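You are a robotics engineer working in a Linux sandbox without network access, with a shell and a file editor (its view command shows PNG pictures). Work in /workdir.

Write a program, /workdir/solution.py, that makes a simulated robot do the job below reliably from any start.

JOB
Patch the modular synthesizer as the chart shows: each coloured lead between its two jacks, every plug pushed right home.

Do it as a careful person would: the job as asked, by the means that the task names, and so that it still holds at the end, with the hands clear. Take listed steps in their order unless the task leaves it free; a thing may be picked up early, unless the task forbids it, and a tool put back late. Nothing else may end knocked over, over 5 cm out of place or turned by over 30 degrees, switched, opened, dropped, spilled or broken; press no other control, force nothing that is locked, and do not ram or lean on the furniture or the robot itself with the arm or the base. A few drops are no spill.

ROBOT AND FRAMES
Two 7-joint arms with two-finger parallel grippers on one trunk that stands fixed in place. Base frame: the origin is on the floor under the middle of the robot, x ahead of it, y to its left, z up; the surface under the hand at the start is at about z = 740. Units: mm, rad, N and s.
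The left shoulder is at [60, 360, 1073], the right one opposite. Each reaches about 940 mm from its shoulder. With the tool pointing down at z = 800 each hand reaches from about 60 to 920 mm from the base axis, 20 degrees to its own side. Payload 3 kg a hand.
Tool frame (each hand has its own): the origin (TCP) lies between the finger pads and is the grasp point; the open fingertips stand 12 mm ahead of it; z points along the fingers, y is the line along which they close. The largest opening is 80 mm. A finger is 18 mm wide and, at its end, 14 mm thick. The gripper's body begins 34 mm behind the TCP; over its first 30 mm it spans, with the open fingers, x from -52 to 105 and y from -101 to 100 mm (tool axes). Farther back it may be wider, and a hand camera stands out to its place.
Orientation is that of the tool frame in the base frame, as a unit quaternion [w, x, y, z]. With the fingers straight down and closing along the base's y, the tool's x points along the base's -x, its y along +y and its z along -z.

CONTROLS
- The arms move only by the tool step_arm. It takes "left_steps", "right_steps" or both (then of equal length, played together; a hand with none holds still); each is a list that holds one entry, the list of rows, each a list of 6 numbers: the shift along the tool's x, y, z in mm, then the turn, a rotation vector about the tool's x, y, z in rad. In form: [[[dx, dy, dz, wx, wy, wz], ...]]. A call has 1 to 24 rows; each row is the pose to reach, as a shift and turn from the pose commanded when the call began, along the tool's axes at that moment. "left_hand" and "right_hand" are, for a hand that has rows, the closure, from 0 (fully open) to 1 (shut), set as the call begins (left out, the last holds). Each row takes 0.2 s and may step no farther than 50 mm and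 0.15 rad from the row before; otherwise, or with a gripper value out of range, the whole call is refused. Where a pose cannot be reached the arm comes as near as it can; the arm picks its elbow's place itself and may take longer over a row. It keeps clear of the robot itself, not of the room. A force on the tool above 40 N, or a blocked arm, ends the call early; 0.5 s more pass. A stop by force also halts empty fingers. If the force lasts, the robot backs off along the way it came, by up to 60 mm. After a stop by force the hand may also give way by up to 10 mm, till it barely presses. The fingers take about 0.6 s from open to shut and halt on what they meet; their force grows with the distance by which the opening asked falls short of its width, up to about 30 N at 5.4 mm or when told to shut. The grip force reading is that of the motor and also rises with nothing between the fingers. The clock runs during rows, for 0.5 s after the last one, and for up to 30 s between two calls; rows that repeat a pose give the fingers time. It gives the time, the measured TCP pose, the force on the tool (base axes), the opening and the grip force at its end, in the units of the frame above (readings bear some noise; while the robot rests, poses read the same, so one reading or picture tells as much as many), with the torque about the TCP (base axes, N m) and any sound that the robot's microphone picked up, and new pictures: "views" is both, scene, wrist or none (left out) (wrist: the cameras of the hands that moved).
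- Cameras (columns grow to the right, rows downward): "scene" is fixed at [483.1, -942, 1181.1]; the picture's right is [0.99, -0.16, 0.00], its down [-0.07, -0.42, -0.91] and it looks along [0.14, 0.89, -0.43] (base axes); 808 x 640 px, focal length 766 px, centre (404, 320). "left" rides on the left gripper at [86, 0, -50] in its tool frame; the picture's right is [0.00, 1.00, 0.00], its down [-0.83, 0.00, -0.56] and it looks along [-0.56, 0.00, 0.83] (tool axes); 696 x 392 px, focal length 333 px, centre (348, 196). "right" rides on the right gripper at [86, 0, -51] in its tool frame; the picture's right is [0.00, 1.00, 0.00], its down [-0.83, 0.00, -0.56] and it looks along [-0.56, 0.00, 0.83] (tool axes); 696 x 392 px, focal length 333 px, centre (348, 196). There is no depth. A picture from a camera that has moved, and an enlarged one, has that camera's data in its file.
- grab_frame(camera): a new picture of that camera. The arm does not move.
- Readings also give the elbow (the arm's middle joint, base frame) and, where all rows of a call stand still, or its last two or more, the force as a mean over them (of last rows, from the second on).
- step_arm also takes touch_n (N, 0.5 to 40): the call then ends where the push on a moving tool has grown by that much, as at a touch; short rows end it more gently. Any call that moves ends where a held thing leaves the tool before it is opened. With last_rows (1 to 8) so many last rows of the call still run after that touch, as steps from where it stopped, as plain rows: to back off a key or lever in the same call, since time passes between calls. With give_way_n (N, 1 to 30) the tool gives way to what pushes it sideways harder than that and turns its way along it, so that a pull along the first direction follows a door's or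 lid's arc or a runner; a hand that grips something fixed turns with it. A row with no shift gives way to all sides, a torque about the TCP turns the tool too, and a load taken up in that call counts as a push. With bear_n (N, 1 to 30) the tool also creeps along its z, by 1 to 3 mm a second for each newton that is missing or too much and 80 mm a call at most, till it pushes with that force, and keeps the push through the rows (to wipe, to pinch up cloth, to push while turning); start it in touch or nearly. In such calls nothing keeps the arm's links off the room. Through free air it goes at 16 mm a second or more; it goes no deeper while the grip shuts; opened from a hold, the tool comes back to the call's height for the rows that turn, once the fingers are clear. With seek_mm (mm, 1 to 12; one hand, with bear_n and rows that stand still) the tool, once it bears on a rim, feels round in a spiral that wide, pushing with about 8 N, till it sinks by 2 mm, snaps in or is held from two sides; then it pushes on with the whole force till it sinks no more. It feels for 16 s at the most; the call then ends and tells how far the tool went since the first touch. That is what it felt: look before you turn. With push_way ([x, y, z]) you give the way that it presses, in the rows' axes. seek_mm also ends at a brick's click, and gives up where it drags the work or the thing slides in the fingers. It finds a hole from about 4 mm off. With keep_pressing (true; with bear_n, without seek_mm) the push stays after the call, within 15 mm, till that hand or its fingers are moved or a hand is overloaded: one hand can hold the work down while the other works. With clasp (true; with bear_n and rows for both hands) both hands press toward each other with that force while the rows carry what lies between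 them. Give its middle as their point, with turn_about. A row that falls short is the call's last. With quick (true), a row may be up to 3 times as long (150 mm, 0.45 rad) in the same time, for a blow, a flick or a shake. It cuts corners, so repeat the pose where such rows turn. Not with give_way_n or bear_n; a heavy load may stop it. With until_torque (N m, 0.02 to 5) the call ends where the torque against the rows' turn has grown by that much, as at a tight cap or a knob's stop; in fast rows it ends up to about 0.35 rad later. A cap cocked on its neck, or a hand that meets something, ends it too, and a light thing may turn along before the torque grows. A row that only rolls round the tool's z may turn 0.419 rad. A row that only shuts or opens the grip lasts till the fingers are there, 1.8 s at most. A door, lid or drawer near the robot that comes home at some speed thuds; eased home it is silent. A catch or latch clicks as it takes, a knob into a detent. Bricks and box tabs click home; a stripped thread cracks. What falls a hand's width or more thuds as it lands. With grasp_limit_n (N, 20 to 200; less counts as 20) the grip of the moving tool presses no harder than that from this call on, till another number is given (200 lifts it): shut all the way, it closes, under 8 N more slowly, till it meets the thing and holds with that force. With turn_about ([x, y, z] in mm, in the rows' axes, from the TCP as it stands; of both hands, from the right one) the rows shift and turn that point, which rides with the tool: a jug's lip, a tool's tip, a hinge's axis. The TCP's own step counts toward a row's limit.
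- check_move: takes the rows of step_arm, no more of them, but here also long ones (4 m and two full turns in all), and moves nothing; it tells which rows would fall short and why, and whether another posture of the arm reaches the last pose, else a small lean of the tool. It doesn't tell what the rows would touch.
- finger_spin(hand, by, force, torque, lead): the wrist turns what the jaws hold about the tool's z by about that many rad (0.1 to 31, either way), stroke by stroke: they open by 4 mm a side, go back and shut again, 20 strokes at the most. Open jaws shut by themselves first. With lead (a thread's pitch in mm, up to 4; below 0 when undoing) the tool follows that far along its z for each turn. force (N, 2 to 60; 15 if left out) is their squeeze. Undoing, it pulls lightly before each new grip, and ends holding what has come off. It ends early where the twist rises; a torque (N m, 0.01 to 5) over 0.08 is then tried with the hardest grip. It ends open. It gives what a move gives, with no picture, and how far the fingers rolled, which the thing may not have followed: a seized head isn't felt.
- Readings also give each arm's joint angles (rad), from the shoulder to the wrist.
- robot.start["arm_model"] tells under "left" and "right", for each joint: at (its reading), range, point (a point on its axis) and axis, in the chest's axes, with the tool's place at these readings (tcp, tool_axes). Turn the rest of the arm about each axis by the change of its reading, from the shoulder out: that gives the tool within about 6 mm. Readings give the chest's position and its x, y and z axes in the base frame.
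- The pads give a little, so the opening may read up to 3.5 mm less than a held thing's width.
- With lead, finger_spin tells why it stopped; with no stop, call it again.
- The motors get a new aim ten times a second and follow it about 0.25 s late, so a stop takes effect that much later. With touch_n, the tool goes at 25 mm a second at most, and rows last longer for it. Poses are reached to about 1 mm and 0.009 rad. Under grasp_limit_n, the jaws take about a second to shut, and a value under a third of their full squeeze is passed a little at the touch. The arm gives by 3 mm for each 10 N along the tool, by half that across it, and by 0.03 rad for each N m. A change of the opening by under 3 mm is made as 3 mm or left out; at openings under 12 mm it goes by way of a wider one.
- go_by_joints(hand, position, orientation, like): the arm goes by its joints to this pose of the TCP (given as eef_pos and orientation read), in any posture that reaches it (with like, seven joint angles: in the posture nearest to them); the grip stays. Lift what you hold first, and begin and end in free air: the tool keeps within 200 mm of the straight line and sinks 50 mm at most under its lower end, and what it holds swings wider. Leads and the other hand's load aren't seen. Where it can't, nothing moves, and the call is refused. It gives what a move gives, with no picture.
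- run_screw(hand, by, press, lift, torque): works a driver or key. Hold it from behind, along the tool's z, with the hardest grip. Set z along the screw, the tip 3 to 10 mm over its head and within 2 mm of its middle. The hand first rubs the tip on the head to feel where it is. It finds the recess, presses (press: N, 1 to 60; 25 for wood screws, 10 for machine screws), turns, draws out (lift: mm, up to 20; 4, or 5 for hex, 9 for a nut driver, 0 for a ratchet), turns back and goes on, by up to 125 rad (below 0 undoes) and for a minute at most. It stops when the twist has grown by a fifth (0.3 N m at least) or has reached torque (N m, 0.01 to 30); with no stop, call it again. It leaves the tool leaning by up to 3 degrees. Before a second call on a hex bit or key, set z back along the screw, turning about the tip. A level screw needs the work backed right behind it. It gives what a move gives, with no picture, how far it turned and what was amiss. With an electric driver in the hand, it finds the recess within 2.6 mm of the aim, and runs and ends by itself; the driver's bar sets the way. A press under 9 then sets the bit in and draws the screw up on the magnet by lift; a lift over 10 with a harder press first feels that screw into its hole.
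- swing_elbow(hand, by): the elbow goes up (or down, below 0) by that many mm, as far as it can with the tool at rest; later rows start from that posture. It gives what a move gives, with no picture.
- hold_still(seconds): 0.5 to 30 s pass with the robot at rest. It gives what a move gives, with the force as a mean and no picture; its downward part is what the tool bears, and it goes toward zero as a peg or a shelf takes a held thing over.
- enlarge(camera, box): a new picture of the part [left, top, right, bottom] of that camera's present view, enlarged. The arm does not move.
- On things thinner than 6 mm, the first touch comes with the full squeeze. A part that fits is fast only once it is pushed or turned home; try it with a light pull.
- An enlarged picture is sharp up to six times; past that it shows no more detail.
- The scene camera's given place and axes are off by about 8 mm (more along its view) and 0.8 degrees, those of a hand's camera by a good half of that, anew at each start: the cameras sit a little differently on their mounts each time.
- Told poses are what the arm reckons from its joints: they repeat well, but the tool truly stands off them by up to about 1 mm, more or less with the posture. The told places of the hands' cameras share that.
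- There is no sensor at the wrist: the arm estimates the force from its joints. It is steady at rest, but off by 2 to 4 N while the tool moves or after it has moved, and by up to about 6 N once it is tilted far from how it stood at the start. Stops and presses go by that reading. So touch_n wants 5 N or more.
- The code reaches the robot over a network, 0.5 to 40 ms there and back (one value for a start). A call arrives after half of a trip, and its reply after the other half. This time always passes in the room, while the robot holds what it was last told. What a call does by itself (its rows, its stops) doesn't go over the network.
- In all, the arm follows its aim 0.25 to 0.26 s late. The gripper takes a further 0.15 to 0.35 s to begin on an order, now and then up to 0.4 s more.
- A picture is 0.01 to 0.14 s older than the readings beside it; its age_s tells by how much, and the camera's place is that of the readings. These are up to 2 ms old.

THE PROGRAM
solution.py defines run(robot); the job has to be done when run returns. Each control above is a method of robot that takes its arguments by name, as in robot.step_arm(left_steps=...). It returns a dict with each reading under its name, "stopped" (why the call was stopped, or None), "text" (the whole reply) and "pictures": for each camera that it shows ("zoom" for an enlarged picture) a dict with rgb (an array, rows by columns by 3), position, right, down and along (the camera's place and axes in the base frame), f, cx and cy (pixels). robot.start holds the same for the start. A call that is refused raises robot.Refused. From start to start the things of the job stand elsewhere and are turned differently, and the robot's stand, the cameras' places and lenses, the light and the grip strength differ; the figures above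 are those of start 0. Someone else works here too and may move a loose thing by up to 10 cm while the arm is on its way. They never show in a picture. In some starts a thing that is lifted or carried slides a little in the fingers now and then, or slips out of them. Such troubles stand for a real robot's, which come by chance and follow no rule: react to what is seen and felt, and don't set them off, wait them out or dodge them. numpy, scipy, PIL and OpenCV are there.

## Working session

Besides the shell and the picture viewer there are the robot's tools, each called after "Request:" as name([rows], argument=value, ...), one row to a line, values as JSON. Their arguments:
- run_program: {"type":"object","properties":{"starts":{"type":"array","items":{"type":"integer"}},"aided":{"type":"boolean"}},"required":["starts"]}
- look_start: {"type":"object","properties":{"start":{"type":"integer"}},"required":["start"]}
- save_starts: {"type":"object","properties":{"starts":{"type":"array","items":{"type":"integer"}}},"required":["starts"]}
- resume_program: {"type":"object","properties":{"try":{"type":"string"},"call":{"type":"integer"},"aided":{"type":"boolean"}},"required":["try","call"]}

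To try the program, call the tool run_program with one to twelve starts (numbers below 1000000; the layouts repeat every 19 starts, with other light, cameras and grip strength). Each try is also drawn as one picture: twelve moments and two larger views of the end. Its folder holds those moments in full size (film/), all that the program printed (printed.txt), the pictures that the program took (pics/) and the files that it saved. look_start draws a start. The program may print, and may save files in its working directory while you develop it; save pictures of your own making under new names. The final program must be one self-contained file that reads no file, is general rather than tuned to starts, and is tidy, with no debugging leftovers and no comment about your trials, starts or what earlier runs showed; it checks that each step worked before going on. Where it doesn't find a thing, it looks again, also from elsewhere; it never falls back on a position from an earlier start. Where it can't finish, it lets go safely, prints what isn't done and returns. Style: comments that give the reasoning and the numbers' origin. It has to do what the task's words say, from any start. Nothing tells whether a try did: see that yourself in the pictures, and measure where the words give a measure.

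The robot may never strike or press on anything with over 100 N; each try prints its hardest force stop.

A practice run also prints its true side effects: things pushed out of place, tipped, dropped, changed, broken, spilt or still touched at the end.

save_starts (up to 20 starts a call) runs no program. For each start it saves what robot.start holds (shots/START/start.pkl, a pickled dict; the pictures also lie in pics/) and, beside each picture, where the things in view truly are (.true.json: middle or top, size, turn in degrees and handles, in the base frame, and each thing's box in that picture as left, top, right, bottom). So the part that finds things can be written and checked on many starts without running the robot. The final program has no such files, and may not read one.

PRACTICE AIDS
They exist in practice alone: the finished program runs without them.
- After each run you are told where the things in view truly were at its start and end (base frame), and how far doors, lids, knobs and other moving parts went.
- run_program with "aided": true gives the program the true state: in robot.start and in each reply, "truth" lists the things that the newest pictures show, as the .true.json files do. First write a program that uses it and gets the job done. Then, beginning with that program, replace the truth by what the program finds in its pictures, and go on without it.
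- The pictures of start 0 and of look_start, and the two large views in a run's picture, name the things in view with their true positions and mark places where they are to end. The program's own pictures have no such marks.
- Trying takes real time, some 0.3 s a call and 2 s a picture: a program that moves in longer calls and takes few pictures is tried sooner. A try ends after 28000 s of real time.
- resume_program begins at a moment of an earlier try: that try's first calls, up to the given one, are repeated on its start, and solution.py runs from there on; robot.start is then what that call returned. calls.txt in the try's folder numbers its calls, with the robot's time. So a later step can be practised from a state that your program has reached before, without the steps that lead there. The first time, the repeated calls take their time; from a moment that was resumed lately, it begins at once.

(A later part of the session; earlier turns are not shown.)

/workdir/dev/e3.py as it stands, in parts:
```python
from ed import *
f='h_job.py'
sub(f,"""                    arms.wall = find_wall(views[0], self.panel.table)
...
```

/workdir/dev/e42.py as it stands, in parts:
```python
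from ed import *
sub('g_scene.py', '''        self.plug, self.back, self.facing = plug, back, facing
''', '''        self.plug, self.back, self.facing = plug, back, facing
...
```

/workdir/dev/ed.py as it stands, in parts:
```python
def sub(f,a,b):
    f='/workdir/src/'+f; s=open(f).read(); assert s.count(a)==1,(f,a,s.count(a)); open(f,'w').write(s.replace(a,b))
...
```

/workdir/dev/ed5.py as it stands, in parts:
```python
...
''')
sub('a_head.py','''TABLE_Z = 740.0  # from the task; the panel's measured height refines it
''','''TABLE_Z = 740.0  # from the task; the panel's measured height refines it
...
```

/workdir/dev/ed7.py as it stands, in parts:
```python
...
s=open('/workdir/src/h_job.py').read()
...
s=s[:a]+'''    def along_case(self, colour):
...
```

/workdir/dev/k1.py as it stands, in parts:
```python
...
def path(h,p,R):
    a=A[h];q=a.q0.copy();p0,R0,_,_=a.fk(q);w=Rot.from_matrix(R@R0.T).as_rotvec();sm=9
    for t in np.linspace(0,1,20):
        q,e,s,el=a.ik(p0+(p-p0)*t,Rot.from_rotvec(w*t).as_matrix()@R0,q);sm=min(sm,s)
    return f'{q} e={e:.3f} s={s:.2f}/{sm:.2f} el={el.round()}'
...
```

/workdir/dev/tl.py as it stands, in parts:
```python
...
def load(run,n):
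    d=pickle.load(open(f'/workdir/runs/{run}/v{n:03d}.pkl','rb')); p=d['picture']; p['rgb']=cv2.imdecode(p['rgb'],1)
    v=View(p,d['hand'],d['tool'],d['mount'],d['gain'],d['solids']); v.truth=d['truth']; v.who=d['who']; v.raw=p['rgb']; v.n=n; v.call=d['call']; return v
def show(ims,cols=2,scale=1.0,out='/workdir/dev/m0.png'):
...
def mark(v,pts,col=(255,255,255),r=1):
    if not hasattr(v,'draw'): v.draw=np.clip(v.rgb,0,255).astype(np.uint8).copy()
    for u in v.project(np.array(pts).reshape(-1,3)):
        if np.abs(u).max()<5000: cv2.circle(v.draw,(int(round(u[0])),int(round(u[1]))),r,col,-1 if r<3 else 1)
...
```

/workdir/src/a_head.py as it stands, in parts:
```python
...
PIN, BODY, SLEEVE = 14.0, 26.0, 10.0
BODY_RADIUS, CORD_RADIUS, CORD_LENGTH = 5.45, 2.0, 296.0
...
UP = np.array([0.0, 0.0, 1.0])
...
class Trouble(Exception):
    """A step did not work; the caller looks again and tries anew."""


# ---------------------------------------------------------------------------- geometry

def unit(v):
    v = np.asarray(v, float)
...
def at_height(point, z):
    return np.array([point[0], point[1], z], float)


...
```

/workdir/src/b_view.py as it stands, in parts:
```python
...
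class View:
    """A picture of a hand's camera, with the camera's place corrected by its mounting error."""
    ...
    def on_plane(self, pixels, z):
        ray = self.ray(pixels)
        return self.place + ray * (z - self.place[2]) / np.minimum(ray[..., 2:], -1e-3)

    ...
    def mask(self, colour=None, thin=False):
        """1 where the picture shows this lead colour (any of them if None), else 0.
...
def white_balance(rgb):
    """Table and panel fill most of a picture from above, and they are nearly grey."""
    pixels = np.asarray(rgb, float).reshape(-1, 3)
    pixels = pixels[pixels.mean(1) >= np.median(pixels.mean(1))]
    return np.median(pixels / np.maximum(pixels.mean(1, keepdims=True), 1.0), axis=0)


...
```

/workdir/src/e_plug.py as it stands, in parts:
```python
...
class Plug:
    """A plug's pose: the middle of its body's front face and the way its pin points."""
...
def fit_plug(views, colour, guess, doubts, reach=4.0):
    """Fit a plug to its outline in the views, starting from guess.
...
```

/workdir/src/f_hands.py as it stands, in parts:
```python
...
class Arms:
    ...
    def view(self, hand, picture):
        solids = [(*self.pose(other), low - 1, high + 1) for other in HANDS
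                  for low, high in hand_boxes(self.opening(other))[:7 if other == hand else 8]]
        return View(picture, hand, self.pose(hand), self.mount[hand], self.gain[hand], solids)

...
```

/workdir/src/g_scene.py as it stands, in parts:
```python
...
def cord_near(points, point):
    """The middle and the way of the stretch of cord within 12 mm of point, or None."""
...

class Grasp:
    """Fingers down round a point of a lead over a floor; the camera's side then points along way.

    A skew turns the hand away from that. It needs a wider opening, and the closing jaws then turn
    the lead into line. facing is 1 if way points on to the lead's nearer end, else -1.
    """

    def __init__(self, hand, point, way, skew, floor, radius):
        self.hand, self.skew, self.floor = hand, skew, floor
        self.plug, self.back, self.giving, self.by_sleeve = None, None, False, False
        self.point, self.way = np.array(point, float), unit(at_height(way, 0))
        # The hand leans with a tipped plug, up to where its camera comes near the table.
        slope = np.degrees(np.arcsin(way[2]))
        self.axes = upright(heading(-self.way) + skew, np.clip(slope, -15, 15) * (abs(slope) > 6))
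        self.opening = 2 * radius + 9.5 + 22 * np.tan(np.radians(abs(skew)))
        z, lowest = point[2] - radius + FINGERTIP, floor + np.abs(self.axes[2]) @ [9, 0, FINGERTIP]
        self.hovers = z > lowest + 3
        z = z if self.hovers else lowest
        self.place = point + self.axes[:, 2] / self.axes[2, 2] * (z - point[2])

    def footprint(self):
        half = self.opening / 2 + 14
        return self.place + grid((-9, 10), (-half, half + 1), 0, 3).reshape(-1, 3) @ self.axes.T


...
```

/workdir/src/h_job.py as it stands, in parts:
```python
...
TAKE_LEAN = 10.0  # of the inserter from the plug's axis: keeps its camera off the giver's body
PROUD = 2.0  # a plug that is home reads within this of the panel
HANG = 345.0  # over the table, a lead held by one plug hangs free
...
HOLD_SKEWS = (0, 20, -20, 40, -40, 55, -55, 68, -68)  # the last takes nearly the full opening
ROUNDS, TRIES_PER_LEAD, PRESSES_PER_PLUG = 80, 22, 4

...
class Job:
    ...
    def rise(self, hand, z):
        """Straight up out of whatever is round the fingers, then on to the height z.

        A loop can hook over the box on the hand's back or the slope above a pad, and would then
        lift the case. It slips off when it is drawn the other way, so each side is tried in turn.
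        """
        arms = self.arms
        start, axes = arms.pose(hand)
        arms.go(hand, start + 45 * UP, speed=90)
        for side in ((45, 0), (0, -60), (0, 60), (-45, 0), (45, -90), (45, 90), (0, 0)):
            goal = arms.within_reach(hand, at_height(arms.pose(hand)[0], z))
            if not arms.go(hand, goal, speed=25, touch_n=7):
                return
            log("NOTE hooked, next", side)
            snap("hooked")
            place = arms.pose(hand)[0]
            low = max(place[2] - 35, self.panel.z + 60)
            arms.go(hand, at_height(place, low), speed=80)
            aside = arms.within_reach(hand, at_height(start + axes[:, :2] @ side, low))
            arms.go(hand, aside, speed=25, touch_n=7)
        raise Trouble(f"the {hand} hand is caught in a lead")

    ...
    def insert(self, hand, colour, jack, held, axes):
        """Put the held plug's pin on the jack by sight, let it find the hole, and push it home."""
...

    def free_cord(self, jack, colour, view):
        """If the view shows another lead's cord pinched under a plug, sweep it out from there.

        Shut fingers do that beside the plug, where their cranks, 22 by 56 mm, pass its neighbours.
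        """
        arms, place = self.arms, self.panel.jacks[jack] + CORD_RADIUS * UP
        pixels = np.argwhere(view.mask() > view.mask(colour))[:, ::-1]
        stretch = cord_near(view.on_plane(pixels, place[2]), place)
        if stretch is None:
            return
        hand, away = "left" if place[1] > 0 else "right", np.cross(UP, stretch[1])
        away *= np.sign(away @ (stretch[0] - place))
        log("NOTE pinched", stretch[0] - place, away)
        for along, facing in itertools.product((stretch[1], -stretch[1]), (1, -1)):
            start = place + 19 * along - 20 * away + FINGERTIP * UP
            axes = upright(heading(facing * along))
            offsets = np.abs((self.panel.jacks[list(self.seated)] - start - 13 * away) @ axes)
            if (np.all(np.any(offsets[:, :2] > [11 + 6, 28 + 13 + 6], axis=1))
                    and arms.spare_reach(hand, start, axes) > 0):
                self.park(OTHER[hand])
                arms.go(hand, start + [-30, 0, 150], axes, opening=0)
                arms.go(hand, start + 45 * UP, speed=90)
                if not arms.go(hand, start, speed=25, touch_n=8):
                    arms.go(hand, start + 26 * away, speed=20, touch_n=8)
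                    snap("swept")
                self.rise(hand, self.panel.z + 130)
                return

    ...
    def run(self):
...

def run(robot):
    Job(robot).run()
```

Request:
resume_program(try="049_start120", call=180)

```text
start 120: the program ran to its end; ended at 361 s after 25 calls; force stops 0; side effects: none; picture: runs/051_start120/film.png
truly, at the start (base frame, mm): blue patch lead middle [623.0, 324.0, 743.0]; blue plug middle [522.0, 322.0, 746.0], turned 102.0 degrees; blue plug middle [530.0, 285.0, 746.0], turned 102.0 degrees; yellow patch lead middle [598.0, 226.0, 743.0]; yellow plug middle [499.0, 238.0, 746.0], turned 94.0 degrees; yellow plug middle [502.0, 200.0, 746.0], turned 94.0 degrees; purple patch lead middle [749.0, 239.0, 743.0]; purple plug middle [665.0, 293.0, 746.0], turned 68.0 degrees; purple plug middle [651.0, 258.0, 746.0], turned 68.0 degrees; green patch lead middle [596.0, -227.0, 743.0]; green plug middle [496.0, -219.0, 746.0], turned 122.0 degrees; green plug middle [516.0, -252.0, 746.0], turned 122.0 degrees; orange patch lead middle [820.0, -338.0, 743.0]; orange plug middle [722.0, -317.0, 746.0], turned 89.0 degrees; orange plug middle [722.0, -355.0, 746.0], turned 89.0 degrees; red patch lead middle [660.0, -419.0, 743.0]
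truly, at the end (base frame, mm): blue patch lead middle [623.0, 324.0, 743.0]; blue plug middle [522.0, 322.0, 746.0], turned 102.0 degrees; blue plug middle [530.0, 285.0, 746.0], turned 102.0 degrees; yellow patch lead middle [599.0, 227.0, 743.0]; yellow plug middle [500.0, 238.0, 746.0], turned 94.0 degrees; yellow plug middle [502.0, 200.0, 746.0], turned 94.0 degrees; purple patch lead middle [749.0, 239.0, 743.0]; purple plug middle [665.0, 293.0, 746.0], turned 68.0 degrees; purple plug middle [651.0, 258.0, 746.0], turned 68.0 degrees; green patch lead middle [643.0, 82.0, 853.0]; green plug middle [700.0, 148.0, 803.0], turned -90.0 degrees; green plug middle [683.0, 48.0, 803.0], turned 42.0 degrees; orange patch lead middle [820.0, -338.0, 743.0]; orange plug middle [722.0, -317.0, 746.0], turned 89.0 degrees; orange plug middle [722.0, -355.0, 746.0], turned 89.0 degrees; red patch lead middle [660.0, -419.0, 743.0]
seated 2
```

```bash
cd /workdir; cp dev/solution_049.py solution.py; d=$(ls -d runs/05*_start120 | tail -1); cut -c1-100 $d/log.txt; ls $d | grep jpg
```

```text
    v000 left __init__ f=333
    v001 right __init__ f=333
    v002 left _run f=333
    v003 right _run f=333
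    c5 t=326.9 rise R p=[682.4  49.7 861. ] F=[ 0.1  1.  -3.5] op=18.9 q=[ 0.3  1.   0.5  1.2 -0.6  
    c6 t=329.6 rise R p=[679.8  48.6 896.9] F=[ 0.3  1.6 -3. ] op=18.9 q=[ 0.3  0.9  0.5  1.2 -0.6  
NOTE hooked, next (45, 0)
    c8 t=331.1 rise R p=[679.6  49.  861.6] F=[ 0.3  0.1 -2.2] op=18.9 q=[ 0.3  0.9  0.5  1.2 -0.6  
    c9 t=333.9 rise R p=[697.2   8.4 861.4] F=[ 0.5  3.1 -4.2] op=18.9 q=[ 0.2  0.9  0.5  1.3 -0.6  
    c10 t=336.4 rise R p=[696.4   9.8 890.8] F=[-0.4  3.1 -5.1] op=18.9 q=[ 0.2  0.9  0.5  1.3 -0.6 
NOTE hooked, next (0, -60)
    c12 t=337.9 rise R p=[697.3   7.6 856.3] F=[ 0.2  0.6 -1.7] op=18.9 q=[ 0.2  0.9  0.4  1.3 -0.6 
    c13 t=340.4 rise R p=[689.9  39.  870.9] F=[-0.5 -0.7 -4. ] op=18.9 q=[ 0.3  0.9  0.5  1.2 -0.6 
    c14 t=342.7 rise R p=[687.5  38.7 895.7] F=[-0.4  1.5 -5.9] op=18.9 q=[ 0.3  0.9  0.5  1.2 -0.6 
NOTE hooked, next (0, 60)
    c16 t=344.2 rise R p=[687.6  38.2 861.5] F=[ 0.3  0.5 -2.7] op=18.9 q=[ 0.3  0.9  0.4  1.2 -0.6 
    c17 t=347.3 rise R p=[642.8  33.1 861.6] F=[ 1.7  1.1 -2.9] op=19.1 q=[ 0.3  0.8  0.5  1.5 -0.6 
    c18 t=349.0 rise R p=[643.2  33.2 873.1] F=[ 2.4  2.2 -3.5] op=18.7 q=[ 0.3  0.8  0.5  1.5 -0.6 
NOTE hooked, next (-45, 0)
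    c20 t=350.4 rise R p=[642.3  32.4 853.4] F=[-0.6 -0.1 -0.3] op=18.9 q=[ 0.3  0.8  0.5  1.5 -0.6 
    c21 t=353.7 rise R p=[660.   86.1 854.9] F=[ 0.3 -0.3 -3. ] op=19.0 q=[ 0.4  1.   0.4  1.2 -0.6 
    c22 t=357.5 rise R p=[655.3  82.9 921.6] F=[ 1.2  0.  -3.5] op=18.9 q=[ 0.4  0.9  0.5  1.2 -0.5 
    c23 t=361.2 rise R p=[652.1  80.6 988.1] F=[ 0.8  0.6 -2.7] op=18.9 q=[ 0.4  0.8  0.5  1.2 -0.5 
    v004 right _run f=333
END seated [1, 6] real 140 s
s0004_start.jpg
s0007_hooked.jpg
s0011_hooked.jpg
s0015_hooked.jpg
s0019_hooked.jpg
s0025_end.jpg
```

```bash
cd /workdir; md5sum solution.py; python3 - <<'EOF'
import cv2, numpy as np
t=[]
for f in ("s0007_hooked","s0011_hooked","s0015_hooked","s0019_hooked","s0025_end"):
    im=cv2.imread(f"runs/051_start120/{f}.jpg")[130:410,200:480]
    t.append(cv2.resize(np.uint8(np.clip(im*1.6,0,255)),(420,420),interpolation=cv2.INTER_CUBIC))
t.append(np.zeros_like(t[0]))
cv2.imwrite("dev/m0.png",np.vstack([np.hstack(t[:3]),np.hstack(t[3:])]))
EOF
```

```text
dbbec920d0e4e12d24403cdb52452414  solution.py
```

View /workdir/dev/m0.png

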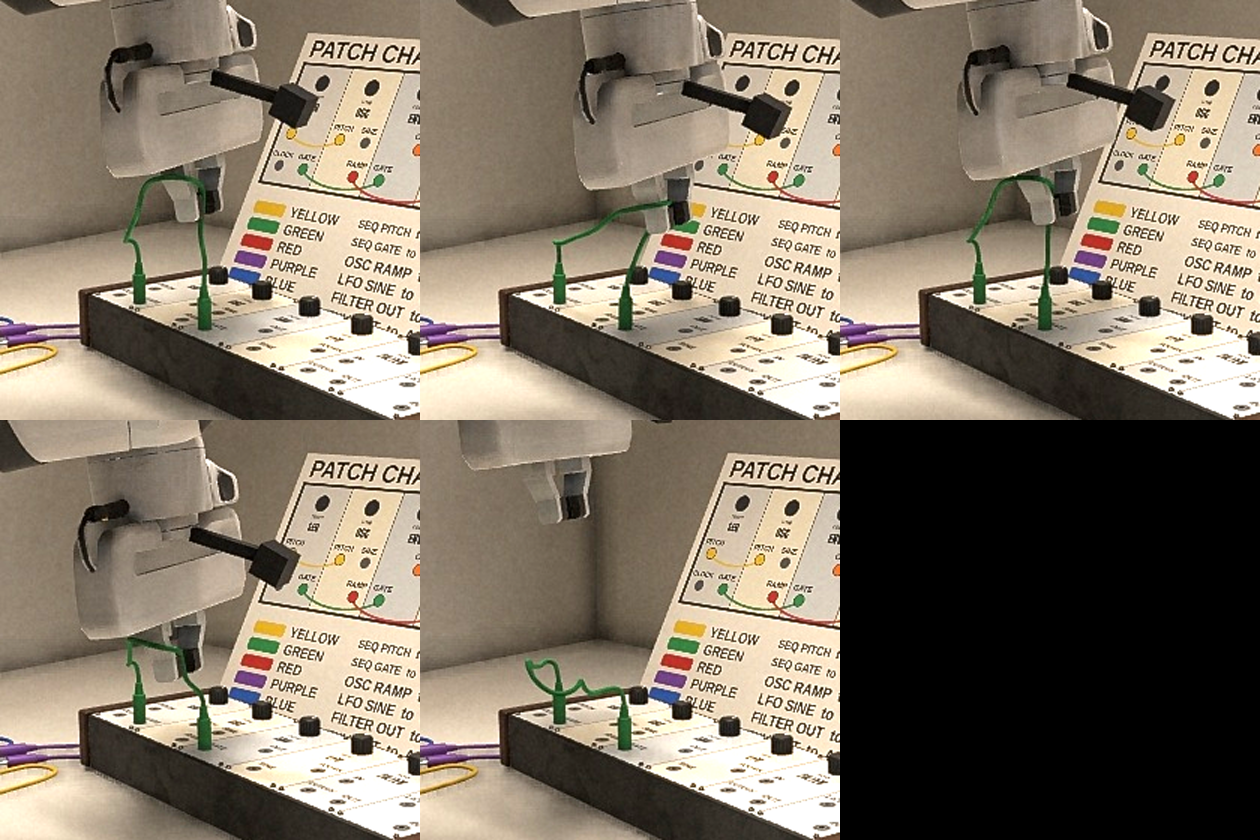

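```bash
cd /workdir/dev; python3 - <<'EOF'
from ed import *
sub("h_job.py", "((45, 0), (0, -60), (0, 60), (-45, 0), (45, -90), (45, 90), (0, 0)):",
    "((45, 0), (-45, 0), (0, 60), (-45, 60), (0, -60), (-45, -60), (70, 0), (0, 0)):")
sub("h_job.py", '''        raise Trouble(f"the {hand} hand is caught in a lead")''',
    '''        raise Caught(f"the {hand} hand is caught in a lead")''')
sub("a_head.py", '''    """A step did not work; the caller looks again and tries anew."""
''', '''    """A step did not work; the caller looks again and tries anew."""


class Caught(Exception):
    """A hand can't get out of a lead. The work ends there, as any move would drag the case."""
''')
sub("h_job.py", "PROUD = 2.0  # a plug that is home reads within this of the panel",
    "PROUD = 1.0  # a plug that is home reads within this of the panel")
sub("h_job.py", "ROUNDS, TRIES_PER_LEAD, PRESSES_PER_PLUG = 80, 22, 4", "ROUNDS, TRIES_PER_LEAD, PRESSES_PER_PLUG = 48, 22, 4")
sub("h_job.py", '''def run(robot):
    Job(robot).run()''', '''def run(robot):
    try:
        Job(robot).run()
    except Caught as caught:
        print(f"Not done: {caught}, and stays there with its fingers at rest.")''')
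sub("h_job.py", '''    def free_cord(self, jack, colour, view):
        """If the view shows another lead's cord pinched under a plug, sweep it out from there.
''', '''    def free_cord(self, jack, colour, view):
        """If the view shows a cord pinched under a plug, sweep it out from there.
''')
sub("h_job.py", '''        pixels = np.argwhere(view.mask() > view.mask(colour))[:, ::-1]
        stretch = cord_near(view.on_plane(pixels, place[2]), place)
        if stretch is None:
''', '''        stretch = cord_under(view, colour, place)
        if stretch is None:
''')
sub("g_scene.py", '''class Grasp:
    """Fingers down''', '''def cord_under(view, colour, place):
    """The stretch of cord that passes a standing plug's foot, or None. It may be the plug's own."""
    others = np.argwhere(view.mask() > view.mask(colour))[:, ::-1]
    own = np.argwhere(view.mask(colour))[:, ::-1]
    # Pixels that show the plug itself have rays that come near its axis.
    rays = np.array([view.on_plane(own, place[2] + z) for z in np.arange(-2, BODY, 2)])
    beside = np.linalg.norm((rays - place)[..., :2], axis=2).min(0) > BODY_RADIUS + 1.5
    return (cord_near(view.on_plane(others, place[2]), place)
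            or cord_near(view.on_plane(own[beside], place[2]), place))


class Grasp:
    """Fingers down''')
EOF
cd ..; cat > dev/t42.py <<'EOF'
import sys; sys.path.insert(0,"/workdir/dev")
from tl import *
import json
def pic(run,n):
    f=glob.glob(f"/workdir/runs/{run}/pics/{n:03d}_*.png")[0]; p=json.load(open(f[:-3]+"json")); p["rgb"]=cv2.imread(f)[...,::-1].copy()
    v=View(p,"right",(np.zeros(3),np.eye(3)),np.zeros(6),white_balance(p["rgb"])); v.n=n; return v
ims=[]
for n,c in ((1050,"blue"),(1051,"blue"),(1049,"orange"),(1044,"yellow"),(1043,"yellow"),(1048,"red")):
    v=pic("049_start130",n)
    foot=v.on_plane(np.array([348.,196.]),792.4+15); foot[2]=792.4
    pl=max((fit_plug([v],c,Plug(foot+[dx,dy,0],-UP),lambda p:[(p.front[2]-792.4)/0.3,*p.way[:2]/0.03],3.0) for dx in (-4,0,4) for dy in (-4,0,4)),key=lambda p:p.match)
    place=at_height(pl.front,794.4); s=cord_under(v,c,place)
    print(n,round(pl.match,2),s and (s[0]-place,s[1])); mark(v,[place],(255,255,0),3)
    if s: mark(v,[s[0]+k*s[1] for k in range(-12,13)],(255,0,255),2)
    ims.append(v)
show(ims,3,0.6)
EOF
python3 dev/t42.py; dev/build.sh dbg x14
```

```text
1050 0.67 None
1051 1.0 None
1049 1.0 None
1044 1.0 None
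1043 0.62 (array([ 3.52, -8.4 ,  0.  ]), array([-0.98,  0.17,  0.  ]))
1048 0.81 (array([-8.04, -3.86,  0.  ]), array([-0.8,  0.6, -0. ]))
2206 solution.py
```

View /workdir/dev/m0.png

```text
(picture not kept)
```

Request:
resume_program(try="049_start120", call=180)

```text
start 120: the program ran to its end; ended at 350 s after 17 calls; force stops 0; side effects: none; picture: runs/052_start120/film.png
truly, at the start (base frame, mm): blue patch lead middle [623.0, 324.0, 743.0]; blue plug middle [522.0, 322.0, 746.0], turned 102.0 degrees; blue plug middle [530.0, 285.0, 746.0], turned 102.0 degrees; yellow patch lead middle [598.0, 226.0, 743.0]; yellow plug middle [499.0, 238.0, 746.0], turned 94.0 degrees; yellow plug middle [502.0, 200.0, 746.0], turned 94.0 degrees; purple patch lead middle [749.0, 239.0, 743.0]; purple plug middle [665.0, 293.0, 746.0], turned 68.0 degrees; purple plug middle [651.0, 258.0, 746.0], turned 68.0 degrees; green patch lead middle [596.0, -227.0, 743.0]; green plug middle [496.0, -219.0, 746.0], turned 122.0 degrees; green plug middle [516.0, -252.0, 746.0], turned 122.0 degrees; orange patch lead middle [820.0, -338.0, 743.0]; orange plug middle [722.0, -317.0, 746.0], turned 89.0 degrees; orange plug middle [722.0, -355.0, 746.0], turned 89.0 degrees; red patch lead middle [660.0, -419.0, 743.0]
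truly, at the end (base frame, mm): blue patch lead middle [623.0, 324.0, 743.0]; blue plug middle [522.0, 322.0, 746.0], turned 102.0 degrees; blue plug middle [530.0, 285.0, 746.0], turned 102.0 degrees; yellow patch lead middle [599.0, 227.0, 743.0]; yellow plug middle [500.0, 238.0, 746.0], turned 94.0 degrees; yellow plug middle [502.0, 200.0, 746.0], turned 94.0 degrees; purple patch lead middle [749.0, 239.0, 743.0]; purple plug middle [665.0, 293.0, 746.0], turned 68.0 degrees; purple plug middle [651.0, 258.0, 746.0], turned 68.0 degrees; green patch lead middle [658.0, 72.0, 869.0]; green plug middle [700.0, 148.0, 803.0], turned -90.0 degrees; green plug middle [683.0, 48.0, 803.0], turned 43.0 degrees; orange patch lead middle [820.0, -338.0, 743.0]; orange plug middle [722.0, -317.0, 746.0], turned 89.0 degrees; orange plug middle [722.0, -355.0, 746.0], turned 89.0 degrees; red patch lead middle [660.0, -419.0, 743.0]
seated 2
```

```bash
cd /workdir; cp dev/solution_049.py solution.py; d=$(ls -d runs/05*_start120 | tail -1); grep -v "^    v" $d/log.txt | cut -c1-80
```

```text
    c5 t=327.0 rise R p=[682.3  49.8 861.1] F=[ 0.3  0.9 -3.4] op=18.9 q=[ 0.3  
    c6 t=329.6 rise R p=[679.8  48.5 896.9] F=[ 0.2  1.6 -2.9] op=18.9 q=[ 0.3  
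NOTE hooked, next (45, 0)
    c8 t=331.1 rise R p=[679.3  49.2 861.6] F=[ 0.2  0.1 -2.2] op=18.9 q=[ 0.3  
    c9 t=333.9 rise R p=[697.2   7.6 861.7] F=[ 0.4  3.2 -4.3] op=18.9 q=[ 0.2  
    c10 t=336.4 rise R p=[696.9   9.9 891.1] F=[-0.4  3.1 -4.7] op=18.9 q=[ 0.2 
NOTE hooked, next (-45, 0)
    c12 t=337.9 rise R p=[697.4   7.2 856.9] F=[ 0.   0.3 -1.8] op=18.9 q=[ 0.2 
    c13 t=342.5 rise R p=[659.5  86.2 858.8] F=[ 0.3 -0.2 -2.2] op=18.9 q=[ 0.4 
    c14 t=346.2 rise R p=[655.6  83.8 923.7] F=[ 1.3 -0.3 -3.1] op=18.9 q=[ 0.4 
    c15 t=349.9 rise R p=[651.3  80.2 988.5] F=[-0.5  1.2 -1.1] op=18.9 q=[ 0.4 
END seated [1, 6] real 91 s
```

```bash
cd /workdir; cp dev/src_049/g_scene.py src/; cd dev; python3 - <<'EOF'
from ed import *
sub("h_job.py", "If the view shows a cord pinched", "If the view shows another lead's cord pinched")
sub("h_job.py", '''        stretch = cord_under(view, colour, place)
''', '''        pixels = np.argwhere(view.mask() > view.mask(colour))[:, ::-1]
        stretch = cord_near(view.on_plane(pixels, place[2]), place)
''')
sub("h_job.py", "= 48, 22, 4", "= 42, 22, 4")
sub("h_job.py", '{caught}, and stays there with its fingers at rest.")', '{caught}.")')
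EOF
cd ..; dev/build.sh; awk 'length>100' solution.py; diff dev/solution_049.py solution.py; cp solution.py dev/solution_053.py; cp -r src dev/src_053; md5sum solution.py
```

```text
2091 solution.py
48a49,52
> class Caught(Exception):
>     """A hand can't get out of a lead. The work ends there, as any move would drag the case."""
> 
> 
1031c1035
< PROUD = 2.0  # a plug that is home reads within this of the panel
---
> PROUD = 1.0  # a plug that is home reads within this of the panel
1036c1040
< ROUNDS, TRIES_PER_LEAD, PRESSES_PER_PLUG = 80, 22, 4
---
> ROUNDS, TRIES_PER_LEAD, PRESSES_PER_PLUG = 42, 22, 4
1351c1355,1356
<         A tall loop can hook over the box on the hand's back, and would then lift the case.
---
>         A loop can hook over the box on the hand's back or the slope above a pad, and would then
>         lift the case. It slips off when it is drawn the other way, so each side is tried in turn.
1354,1355c1359,1361
<         arms.go(hand, arms.pose(hand)[0] + 45 * UP, speed=90)
<         for _ in range(4):
---
>         start, axes = arms.pose(hand)
>         arms.go(hand, start + 45 * UP, speed=90)
>         for side in ((45, 0), (-45, 0), (0, 60), (-45, 60), (0, -60), (-45, -60), (70, 0), (0, 0)):
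1359,1363c1365,1370
<             place, axes = arms.pose(hand)
<             place = at_height(place, max(place[2] - 35, self.panel.z + 60))
<             arms.go(hand, place, speed=80)
<             arms.go(hand, arms.within_reach(hand, place + 45 * at_height(axes[:, 0], 0)), speed=60)
<         raise Trouble(f"the {hand} hand is caught in a lead")
---
>             place = arms.pose(hand)[0]
>             low = max(place[2] - 35, self.panel.z + 60)
>             arms.go(hand, at_height(place, low), speed=80)
>             aside = arms.within_reach(hand, at_height(start + axes[:, :2] @ side, low))
>             arms.go(hand, aside, speed=25, touch_n=7)
>         raise Caught(f"the {hand} hand is caught in a lead")
1587c1594,1595
<             arms.go(hand, arms.within_reach(hand, place, axes), axes, opening=80)
---
>             if arms.spare_reach(hand, place, axes) > 0:
>                 arms.go(hand, place, axes, opening=80)
2080c2088,2091
<     Job(robot).run()
---
>     try:
>         Job(robot).run()
>     except Caught as caught:
>         print(f"Not done: {caught}.")
7ad5d6477e15eec0668912668c888a72  solution.py
```

Request:
run_program(starts=[132,133,134,135,136,137,138,139,140,141])

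```text
start 132: the program ran to its end; ended at 1541 s after 818 calls; force stops 1, the hardest at 50 N; side effects: none; picture: runs/053_start132/film.png
truly, at the start (base frame, mm): blue patch lead middle [741.0, 386.0, 743.0]; blue plug middle [655.0, 439.0, 746.0], turned 69.0 degrees; blue plug middle [641.0, 403.0, 746.0], turned 69.0 degrees; yellow patch lead middle [532.0, 341.0, 743.0]; yellow plug middle [436.0, 311.0, 746.0], turned 118.0 degrees; yellow plug middle [454.0, 277.0, 746.0], turned 118.0 degrees; purple patch lead middle [587.0, 101.0, 743.0]; purple plug middle [513.0, 168.0, 746.0], turned 59.0 degrees; purple plug middle [493.0, 136.0, 746.0], turned 59.0 degrees; green patch lead middle [548.0, -123.0, 743.0]; green plug middle [452.0, -154.0, 746.0], turned 119.0 degrees; green plug middle [471.0, -187.0, 746.0], turned 119.0 degrees; orange patch lead middle [586.0, -335.0, 743.0]; orange plug middle [488.0, -317.0, 746.0], turned 90.0 degrees; orange plug middle [488.0, -355.0, 746.0], turned 90.0 degrees; red patch lead middle [669.0, -417.0, 743.0]
truly, at the end (base frame, mm): blue patch lead middle [613.0, -152.0, 825.0]; blue plug middle [593.0, -137.0, 803.0], turned -78.0 degrees; blue plug middle [594.0, -205.0, 803.0], turned -119.0 degrees; yellow patch lead middle [593.0, 138.0, 828.0]; yellow plug middle [628.0, 169.0, 803.0], turned -10.0 degrees; yellow plug middle [628.0, 101.0, 803.0], turned -99.0 degrees; purple patch lead middle [626.0, -53.0, 849.0]; purple plug middle [593.0, -35.0, 803.0], turned 18.0 degrees; purple plug middle [593.0, -103.0, 803.0], turned -7.0 degrees; green patch lead middle [569.0, 78.0, 803.0]; green plug middle [592.0, 135.0, 803.0], turned -68.0 degrees; green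 plug middle [592.0, 33.0, 803.0], turned 64.0 degrees; orange patch lead middle [606.0, -89.0, 827.0]; orange plug middle [628.0, -1.0, 803.0], turned -74.0 degrees; orange plug middle [630.0, -171.0, 803.0], turned -167.0 degrees; red patch lead middle [597.0, -27.0, 829.0]
Trying anew, as the purple lead is caught under the case.
All leads are patched.

start 133: the program ran to its end; ended at 1910 s after 983 calls; force stops 2, the hardest at 40 N; side effects: none; picture: runs/053_start133/film.png
truly, at the start (base frame, mm): blue patch lead middle [555.0, 276.0, 743.0]; blue plug middle [475.0, 323.0, 746.0], turned 56.0 degrees; blue plug middle [453.0, 292.0, 746.0], turned 56.0 degrees; yellow patch lead middle [615.0, 225.0, 743.0]; yellow plug middle [517.0, 248.0, 746.0], turned 88.0 degrees; yellow plug middle [516.0, 210.0, 746.0], turned 88.0 degrees; purple patch lead middle [606.0, 121.0, 743.0]; purple plug middle [515.0, 162.0, 746.0], turned 76.0 degrees; purple plug middle [506.0, 125.0, 746.0], turned 76.0 degrees; green patch lead middle [605.0, -246.0, 743.0]; green plug middle [536.0, -174.0, 746.0], turned 81.0 degrees; green plug middle [530.0, -212.0, 746.0], turned 81.0 degrees; orange patch lead middle [600.0, -383.0, 743.0]; orange plug middle [510.0, -340.0, 746.0], turned 75.0 degrees; orange plug middle [500.0, -376.0, 746.0], turned 75.0 degrees; red patch lead middle [693.0, -442.0, 743.0]
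truly, at the end (base frame, mm): blue patch lead middle [561.0, -180.0, 832.0]; blue plug middle [612.0, -147.0, 803.0], turned -72.0 degrees; blue plug middle [618.0, -215.0, 803.0], turned -97.0 degrees; yellow patch lead middle [613.0, 110.0, 890.0]; yellow plug middle [627.0, 93.0, 803.0], turned -31.0 degrees; yellow plug middle [621.0, 161.0, 803.0], turned 46.0 degrees; purple patch lead middle [561.0, -90.0, 830.0]; purple plug middle [603.0, -46.0, 803.0], turned -139.0 degrees; purple plug middle [609.0, -114.0, 803.0], turned -8.0 degrees; green patch lead middle [546.0, 67.0, 827.0]; green plug middle [588.0, 124.0, 803.0], turned -100.0 degrees; green plug middle [597.0, 22.0, 803.0], turned -154.0 degrees; orange patch lead middle [617.0, -99.0, 842.0]; orange plug middle [636.0, -9.0, 803.0], turned -45.0 degrees; orange plug middle [651.0, -178.0, 804.0], turned -164.0 degrees; red patch lead middle [594.0, -40.0, 831.0]
Trying anew, as the purple lead is caught under the case.
Trying anew, as the yellow lead is caught under the case.
Trying anew, as a move was stopped in row 15 (left hand): the force on the tool passed its limit at 40 N (the readings are from after the stop); the commanded pose is now the measured one.
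All leads are patched.

start 134: the program ran to its end; ended at 1466 s after 777 calls; force stops 0; side effects: none; picture: runs/053_start134/film.png
truly, at the start (base frame, mm): blue patch lead middle [611.0, 434.0, 743.0]; blue plug middle [524.0, 484.0, 746.0], turned 71.0 degrees; blue plug middle [511.0, 448.0, 746.0], turned 71.0 degrees; yellow patch lead middle [519.0, 409.0, 745.0]; yellow plug middle [420.0, 386.0, 746.0], turned 120.0 degrees; yellow plug middle [439.0, 353.0, 746.0], turned 120.0 degrees; purple patch lead middle [773.0, 281.0, 743.0]; purple plug middle [693.0, 332.0, 746.0], turned 58.0 degrees; purple plug middle [673.0, 300.0, 746.0], turned 58.0 degrees; green patch lead middle [525.0, -234.0, 743.0]; green plug middle [451.0, -167.0, 746.0], turned 59.0 degrees; green plug middle [432.0, -199.0, 746.0], turned 59.0 degrees; orange patch lead middle [759.0, -291.0, 743.0]; orange plug middle [662.0, -267.0, 746.0], turned 87.0 degrees; orange plug middle [660.0, -305.0, 746.0], turned 87.0 degrees; red patch lead middle [727.0, -409.0, 743.0]
truly, at the end (base frame, mm): blue patch lead middle [577.0, -125.0, 804.0]; blue plug middle [610.0, -148.0, 803.0], turned -47.0 degrees; blue plug middle [603.0, -80.0, 803.0], turned 74.0 degrees; yellow patch lead middle [560.0, 192.0, 859.0]; yellow plug middle [608.0, 228.0, 803.0], turned -66.0 degrees; yellow plug middle [615.0, 160.0, 803.0], turned -103.0 degrees; purple patch lead middle [574.0, -9.0, 809.0]; purple plug middle [593.0, 21.0, 803.0], turned -47.0 degrees; purple plug middle [600.0, -47.0, 803.0], turned -110.0 degrees; green patch lead middle [594.0, 118.0, 820.0]; green plug middle [576.0, 190.0, 803.0], turned -53.0 degrees; green plug middle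 [586.0, 89.0, 803.0], turned -87.0 degrees; orange patch lead middle [599.0, -21.0, 826.0]; orange plug middle [642.0, -111.0, 803.0], turned 116.0 degrees; orange plug middle [625.0, 59.0, 803.0], turned -113.0 degrees; red patch lead middle [604.0, 36.0, 826.0]
Trying anew, as the yellow plug does not sit right in the right hand.
All leads are patched.

start 135: the program ran to its end; ended at 1519 s after 803 calls; force stops 0; side effects: none; picture: runs/053_start135/film.png
truly, at the start (base frame, mm): blue patch lead middle [572.0, 361.0, 743.0]; blue plug middle [506.0, 437.0, 746.0], turned 52.0 degrees; blue plug middle [482.0, 407.0, 746.0], turned 52.0 degrees; yellow patch lead middle [686.0, 349.0, 743.0]; yellow plug middle [594.0, 390.0, 746.0], turned 77.0 degrees; yellow plug middle [586.0, 352.0, 746.0], turned 77.0 degrees; purple patch lead middle [642.0, 119.0, 743.0]; purple plug middle [563.0, 180.0, 746.0], turned 63.0 degrees; purple plug middle [546.0, 146.0, 746.0], turned 63.0 degrees; green patch lead middle [591.0, -169.0, 743.0]; green plug middle [491.0, -170.0, 746.0], turned 101.0 degrees; green plug middle [498.0, -207.0, 746.0], turned 101.0 degrees; orange patch lead middle [595.0, -280.0, 743.0]; orange plug middle [500.0, -311.0, 746.0], turned 119.0 degrees; orange plug middle [518.0, -344.0, 746.0], turned 119.0 degrees; red patch lead middle [752.0, -446.0, 743.0]
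truly, at the end (base frame, mm): blue patch lead middle [695.0, -140.0, 824.0]; blue plug middle [678.0, -124.0, 803.0], turned -78.0 degrees; blue plug middle [677.0, -193.0, 803.0], turned -112.0 degrees; yellow patch lead middle [757.0, 152.0, 855.0]; yellow plug middle [718.0, 113.0, 803.0], turned 74.0 degrees; yellow plug middle [719.0, 181.0, 803.0], turned -113.0 degrees; purple patch lead middle [689.0, -66.0, 828.0]; purple plug middle [680.0, -22.0, 803.0], turned -44.0 degrees; purple plug middle [678.0, -91.0, 803.0], turned -81.0 degrees; green patch lead middle [658.0, 97.0, 797.0]; green plug middle [682.0, 147.0, 803.0], turned -88.0 degrees; green plug middle [681.0, 45.0, 803.0], turned -109.0 degrees; orange patch lead middle [700.0, -90.0, 828.0]; orange plug middle [716.0, 11.0, 803.0], turned -75.0 degrees; orange plug middle [714.0, -159.0, 803.0], turned -68.0 degrees; red patch lead middle [711.0, 2.0, 828.0]
All leads are patched.

start 136: the program ran to its end; ended at 1363 s after 755 calls; force stops 1, the hardest at 40 N; side effects: none; picture: runs/053_start136/film.png
truly, at the start (base frame, mm): blue patch lead middle [676.0, 404.0, 743.0]; blue plug middle [576.0, 418.0, 746.0], turned 92.0 degrees; blue plug middle [578.0, 380.0, 746.0], turned 92.0 degrees; yellow patch lead middle [540.0, 261.0, 743.0]; yellow plug middle [459.0, 270.0, 746.0], turned 66.0 degrees; yellow plug middle [443.0, 235.0, 746.0], turned 66.0 degrees; purple patch lead middle [628.0, 229.0, 743.0]; purple plug middle [536.0, 241.0, 746.0], turned 81.0 degrees; purple plug middle [530.0, 203.0, 746.0], turned 81.0 degrees; green patch lead middle [579.0, -247.0, 743.0]; green plug middle [477.0, -238.0, 746.0], turned 109.0 degrees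; green plug middle [489.0, -274.0, 746.0], turned 109.0 degrees; orange patch lead middle [732.0, -347.0, 743.0]; orange plug middle [634.0, -325.0, 746.0], turned 89.0 degrees; orange plug middle [633.0, -363.0, 746.0], turned 89.0 degrees; red patch lead middle [606.0, -427.0, 743.0]
truly, at the end (base frame, mm): blue patch lead middle [603.0, -139.0, 832.0]; blue plug middle [613.0, -130.0, 803.0], turned -105.0 degrees; blue plug middle [615.0, -198.0, 803.0], turned -119.0 degrees; yellow patch lead middle [666.0, 131.0, 866.0]; yellow plug middle [638.0, 177.0, 804.0], turned -171.0 degrees; yellow plug middle [641.0, 109.0, 803.0], turned -109.0 degrees; purple patch lead middle [629.0, -84.0, 868.0]; purple plug middle [609.0, -28.0, 803.0], turned -45.0 degrees; purple plug middle [612.0, -96.0, 804.0], turned -96.0 degrees; green patch lead middle [636.0, 81.0, 815.0]; green plug middle [604.0, 142.0, 803.0], turned -84.0 degrees; green plug middle [607.0, 40.0, 803.0], turned -131.0 degrees; orange patch lead middle [609.0, -75.0, 831.0]; orange plug middle [650.0, -163.0, 803.0], turned 119.0 degrees; orange plug middle [644.0, 7.0, 803.0], turned -115.0 degrees; red patch lead middle [603.0, -19.0, 824.0]
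All leads are patched.

start 137: the program ran to its end; ended at 1466 s after 765 calls; force stops 0; side effects: none; picture: runs/053_start137/film.png
truly, at the start (base frame, mm): blue patch lead middle [720.0, 396.0, 744.0]; blue plug middle [642.0, 454.0, 746.0], turned 68.0 degrees; blue plug middle [617.0, 416.0, 746.0], turned 70.0 degrees; yellow patch lead middle [789.0, 380.0, 743.0]; yellow plug middle [691.0, 359.0, 746.0], turned 108.0 degrees; yellow plug middle [705.0, 326.0, 746.0], turned 113.0 degrees; purple patch lead middle [557.0, 128.0, 743.0]; purple plug middle [485.0, 198.0, 746.0], turned 57.0 degrees; purple plug middle [464.0, 166.0, 746.0], turned 57.0 degrees; green patch lead middle [730.0, -260.0, 744.0]; green plug middle [633.0, -265.0, 746.0], turned 106.0 degrees; green plug middle [635.0, -296.0, 746.0], turned 102.0 degrees; orange patch lead middle [635.0, -257.0, 743.0]; orange plug middle [543.0, -236.0, 746.0], turned 94.0 degrees; orange plug middle [532.0, -271.0, 746.0], turned 90.0 degrees; red patch lead middle [580.0, -332.0, 743.0]
truly, at the end (base frame, mm): blue patch lead middle [698.0, -137.0, 825.0]; blue plug middle [679.0, -118.0, 803.0], turned -79.0 degrees; blue plug middle [676.0, -187.0, 803.0], turned -107.0 degrees; yellow patch lead middle [684.0, 158.0, 835.0]; yellow plug middle [724.0, 118.0, 803.0], turned 49.0 degrees; yellow plug middle [727.0, 186.0, 803.0], turned 86.0 degrees; purple patch lead middle [659.0, -41.0, 808.0]; purple plug middle [683.0, -17.0, 803.0], turned -45.0 degrees; purple plug middle [680.0, -84.0, 803.0], turned -112.0 degrees; green patch lead middle [675.0, 77.0, 821.0]; green plug middle [690.0, 153.0, 803.0], turned -47.0 degrees; green plug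 middle [686.0, 51.0, 803.0], turned -146.0 degrees; orange patch lead middle [740.0, -69.0, 822.0]; orange plug middle [720.0, 16.0, 803.0], turned -66.0 degrees; orange plug middle [713.0, -154.0, 803.0], turned -149.0 degrees; red patch lead middle [682.0, -5.0, 823.0]
All leads are patched.

start 138: the program ran to its end; ended at 1363 s after 738 calls; force stops 0; side effects: none; picture: runs/053_start138/film.png
truly, at the start (base frame, mm): blue patch lead middle [864.0, 348.0, 743.0]; blue plug middle [788.0, 413.0, 746.0], turned 60.0 degrees; blue plug middle [769.0, 380.0, 746.0], turned 60.0 degrees; yellow patch lead middle [609.0, 293.0, 743.0]; yellow plug middle [513.0, 263.0, 746.0], turned 119.0 degrees; yellow plug middle [532.0, 229.0, 746.0], turned 119.0 degrees; purple patch lead middle [847.0, 244.0, 743.0]; purple plug middle [755.0, 282.0, 746.0], turned 78.0 degrees; purple plug middle [747.0, 245.0, 746.0], turned 78.0 degrees; green patch lead middle [647.0, -316.0, 743.0]; green plug middle [552.0, -284.0, 746.0], turned 83.0 degrees; green plug middle [547.0, -322.0, 746.0], turned 83.0 degrees; orange patch lead middle [844.0, -417.0, 743.0]; orange plug middle [752.0, -376.0, 746.0], turned 76.0 degrees; orange plug middle [743.0, -413.0, 746.0], turned 76.0 degrees; red patch lead middle [704.0, -425.0, 743.0]
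truly, at the end (base frame, mm): blue patch lead middle [638.0, -205.0, 805.0]; blue plug middle [660.0, -175.0, 803.0], turned -59.0 degrees; blue plug middle [661.0, -243.0, 803.0], turned -107.0 degrees; yellow patch lead middle [722.0, 96.0, 824.0]; yellow plug middle [689.0, 132.0, 803.0], turned -61.0 degrees; yellow plug middle [690.0, 64.0, 803.0], turned -102.0 degrees; purple patch lead middle [629.0, -112.0, 803.0]; purple plug middle [659.0, -141.0, 803.0], turned -59.0 degrees; purple plug middle [657.0, -73.0, 803.0], turned 39.0 degrees; green patch lead middle [651.0, 25.0, 814.0]; green plug middle [654.0, 97.0, 803.0], turned -52.0 degrees; green plug middle [656.0, -5.0, 803.0], turned -127.0 degrees; orange patch lead middle [650.0, -124.0, 829.0]; orange plug middle [696.0, -208.0, 803.0], turned -170.0 degrees; orange plug middle [692.0, -38.0, 803.0], turned -95.0 degrees; red patch lead middle [640.0, -58.0, 819.0]
All leads are patched.

start 139: the program ran to its end; ended at 1859 s after 1004 calls; force stops 0; side effects: none; picture: runs/053_start139/film.png
truly, at the start (base frame, mm): blue patch lead middle [623.0, 324.0, 743.0]; blue plug middle [522.0, 322.0, 746.0], turned 102.0 degrees; blue plug middle [530.0, 285.0, 746.0], turned 102.0 degrees; yellow patch lead middle [598.0, 226.0, 743.0]; yellow plug middle [499.0, 238.0, 746.0], turned 94.0 degrees; yellow plug middle [502.0, 200.0, 746.0], turned 94.0 degrees; purple patch lead middle [749.0, 239.0, 743.0]; purple plug middle [665.0, 293.0, 746.0], turned 68.0 degrees; purple plug middle [651.0, 258.0, 746.0], turned 68.0 degrees; green patch lead middle [596.0, -227.0, 743.0]; green plug middle [496.0, -220.0, 746.0], turned 122.0 degrees; green plug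 middle [516.0, -252.0, 746.0], turned 122.0 degrees; orange patch lead middle [820.0, -338.0, 743.0]; orange plug middle [722.0, -317.0, 746.0], turned 89.0 degrees; orange plug middle [722.0, -355.0, 746.0], turned 89.0 degrees; red patch lead middle [660.0, -419.0, 743.0]
truly, at the end (base frame, mm): blue patch lead middle [665.0, -137.0, 827.0]; blue plug middle [643.0, -187.0, 803.0], turned 60.0 degrees; blue plug middle [654.0, -120.0, 803.0], turned 97.0 degrees; yellow patch lead middle [686.0, 154.0, 845.0]; yellow plug middle [729.0, 109.0, 803.0], turned 138.0 degrees; yellow plug middle [740.0, 176.0, 803.0], turned -72.0 degrees; purple patch lead middle [644.0, -51.0, 802.0]; purple plug middle [671.0, -20.0, 803.0], turned -37.0 degrees; purple plug middle [660.0, -87.0, 803.0], turned -101.0 degrees; green patch lead middle [642.0, 92.0, 831.0]; green plug middle [699.0, 148.0, 803.0], turned -78.0 degrees; green plug middle [682.0, 48.0, 803.0], turned -41.0 degrees; orange patch lead middle [666.0, -62.0, 867.0]; orange plug middle [684.0, -159.0, 803.0], turned 86.0 degrees; orange plug middle [712.0, 8.0, 803.0], turned -125.0 degrees; red patch lead middle [665.0, -6.0, 823.0]
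Trying anew, as the fingers closed to 13.3 mm, which is not the green lead.
Trying anew, as the fingers closed to 13.4 mm, which is not the green lead.
Trying anew, as the fingers closed to 14.1 mm, which is not the green lead.
Trying anew, as the green plug sits too tight to be pulled out.
All leads are patched.

start 140: the program ran to its end; ended at 1720 s after 942 calls; force stops 0; side effects: none; picture: runs/053_start140/film.png
truly, at the start (base frame, mm): blue patch lead middle [705.0, 454.0, 743.0]; blue plug middle [607.0, 479.0, 746.0], turned 86.0 degrees; blue plug middle [605.0, 442.0, 746.0], turned 86.0 degrees; yellow patch lead middle [567.0, 364.0, 743.0]; yellow plug middle [483.0, 419.0, 746.0], turned 67.0 degrees; yellow plug middle [469.0, 384.0, 746.0], turned 67.0 degrees; purple patch lead middle [656.0, 278.0, 743.0]; purple plug middle [568.0, 326.0, 746.0], turned 72.0 degrees; purple plug middle [556.0, 290.0, 746.0], turned 72.0 degrees; green patch lead middle [586.0, -122.0, 743.0]; green plug middle [487.0, -137.0, 746.0], turned 109.0 degrees; green plug middle [500.0, -173.0, 746.0], turned 109.0 degrees; orange patch lead middle [568.0, -339.0, 743.0]; orange plug middle [489.0, -277.0, 746.0], turned 62.0 degrees; orange plug middle [472.0, -311.0, 746.0], turned 62.0 degrees; red patch lead middle [755.0, -336.0, 743.0]
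truly, at the end (base frame, mm): blue patch lead middle [648.0, -117.0, 822.0]; blue plug middle [624.0, -100.0, 803.0], turned -82.0 degrees; blue plug middle [627.0, -168.0, 803.0], turned -108.0 degrees; yellow patch lead middle [665.0, 188.0, 826.0]; yellow plug middle [643.0, 207.0, 803.0], turned -58.0 degrees; yellow plug middle [647.0, 139.0, 803.0], turned -84.0 degrees; purple patch lead middle [606.0, -24.0, 819.0]; purple plug middle [618.0, 2.0, 803.0], turned -59.0 degrees; purple plug middle [622.0, -66.0, 803.0], turned -31.0 degrees; green patch lead middle [573.0, 123.0, 820.0]; green plug middle [609.0, 172.0, 803.0], turned -95.0 degrees; green plug middle [615.0, 70.0, 803.0], turned 98.0 degrees; orange patch lead middle [625.0, -53.0, 836.0]; orange plug middle [653.0, 38.0, 803.0], turned -70.0 degrees; orange plug middle [662.0, -132.0, 803.0], turned 155.0 degrees; red patch lead middle [632.0, 21.0, 831.0]
Trying anew, as the purple lead is caught under the case.
Trying anew, as the fingers find no room beside the purple lead.
Trying anew, as the fingers find no room beside the purple lead.
Trying anew, as the purple lead is caught under the case.
All leads are patched.

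start 141: the program ran to its end; ended at 1332 s after 732 calls; force stops 1, the hardest at 40 N; side effects: none; picture: runs/053_start141/film.png
truly, at the start (base frame, mm): blue patch lead middle [596.0, 284.0, 743.0]; blue plug middle [506.0, 328.0, 746.0], turned 74.0 degrees; blue plug middle [495.0, 292.0, 746.0], turned 74.0 degrees; yellow patch lead middle [808.0, 259.0, 743.0]; yellow plug middle [719.0, 305.0, 746.0], turned 73.0 degrees; yellow plug middle [708.0, 269.0, 746.0], turned 73.0 degrees; purple patch lead middle [665.0, 242.0, 744.0]; purple plug middle [562.0, 249.0, 746.0], turned 110.0 degrees; purple plug middle [575.0, 213.0, 746.0], turned 110.0 degrees; green patch lead middle [591.0, -365.0, 743.0]; green plug middle [517.0, -300.0, 746.0], turned 60.0 degrees; green plug middle [498.0, -333.0, 746.0], turned 60.0 degrees; orange patch lead middle [754.0, -354.0, 743.0]; orange plug middle [659.0, -384.0, 746.0], turned 118.0 degrees; orange plug middle [677.0, -418.0, 746.0], turned 118.0 degrees; red patch lead middle [807.0, -548.0, 743.0]
truly, at the end (base frame, mm): blue patch lead middle [610.0, -189.0, 821.0]; blue plug middle [610.0, -177.0, 806.0], turned -77.0 degrees; blue plug middle [611.0, -245.0, 803.0], turned -115.0 degrees; yellow patch lead middle [595.0, 86.0, 821.0]; yellow plug middle [640.0, 61.0, 803.0], turned -68.0 degrees; yellow plug middle [639.0, 130.0, 803.0], turned 70.0 degrees; purple patch lead middle [555.0, -107.0, 857.0]; purple plug middle [609.0, -143.0, 803.0], turned -53.0 degrees; purple plug middle [607.0, -75.0, 803.0], turned 110.0 degrees; green patch lead middle [570.0, 49.0, 806.0]; green plug middle [606.0, -7.0, 803.0], turned 90.0 degrees; green plug middle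 [604.0, 95.0, 803.0], turned -114.0 degrees; orange patch lead middle [665.0, -124.0, 823.0]; orange plug middle [643.0, -40.0, 803.0], turned -68.0 degrees; orange plug middle [646.0, -211.0, 803.0], turned -133.0 degrees; red patch lead middle [635.0, -58.0, 825.0]
All leads are patched.
```

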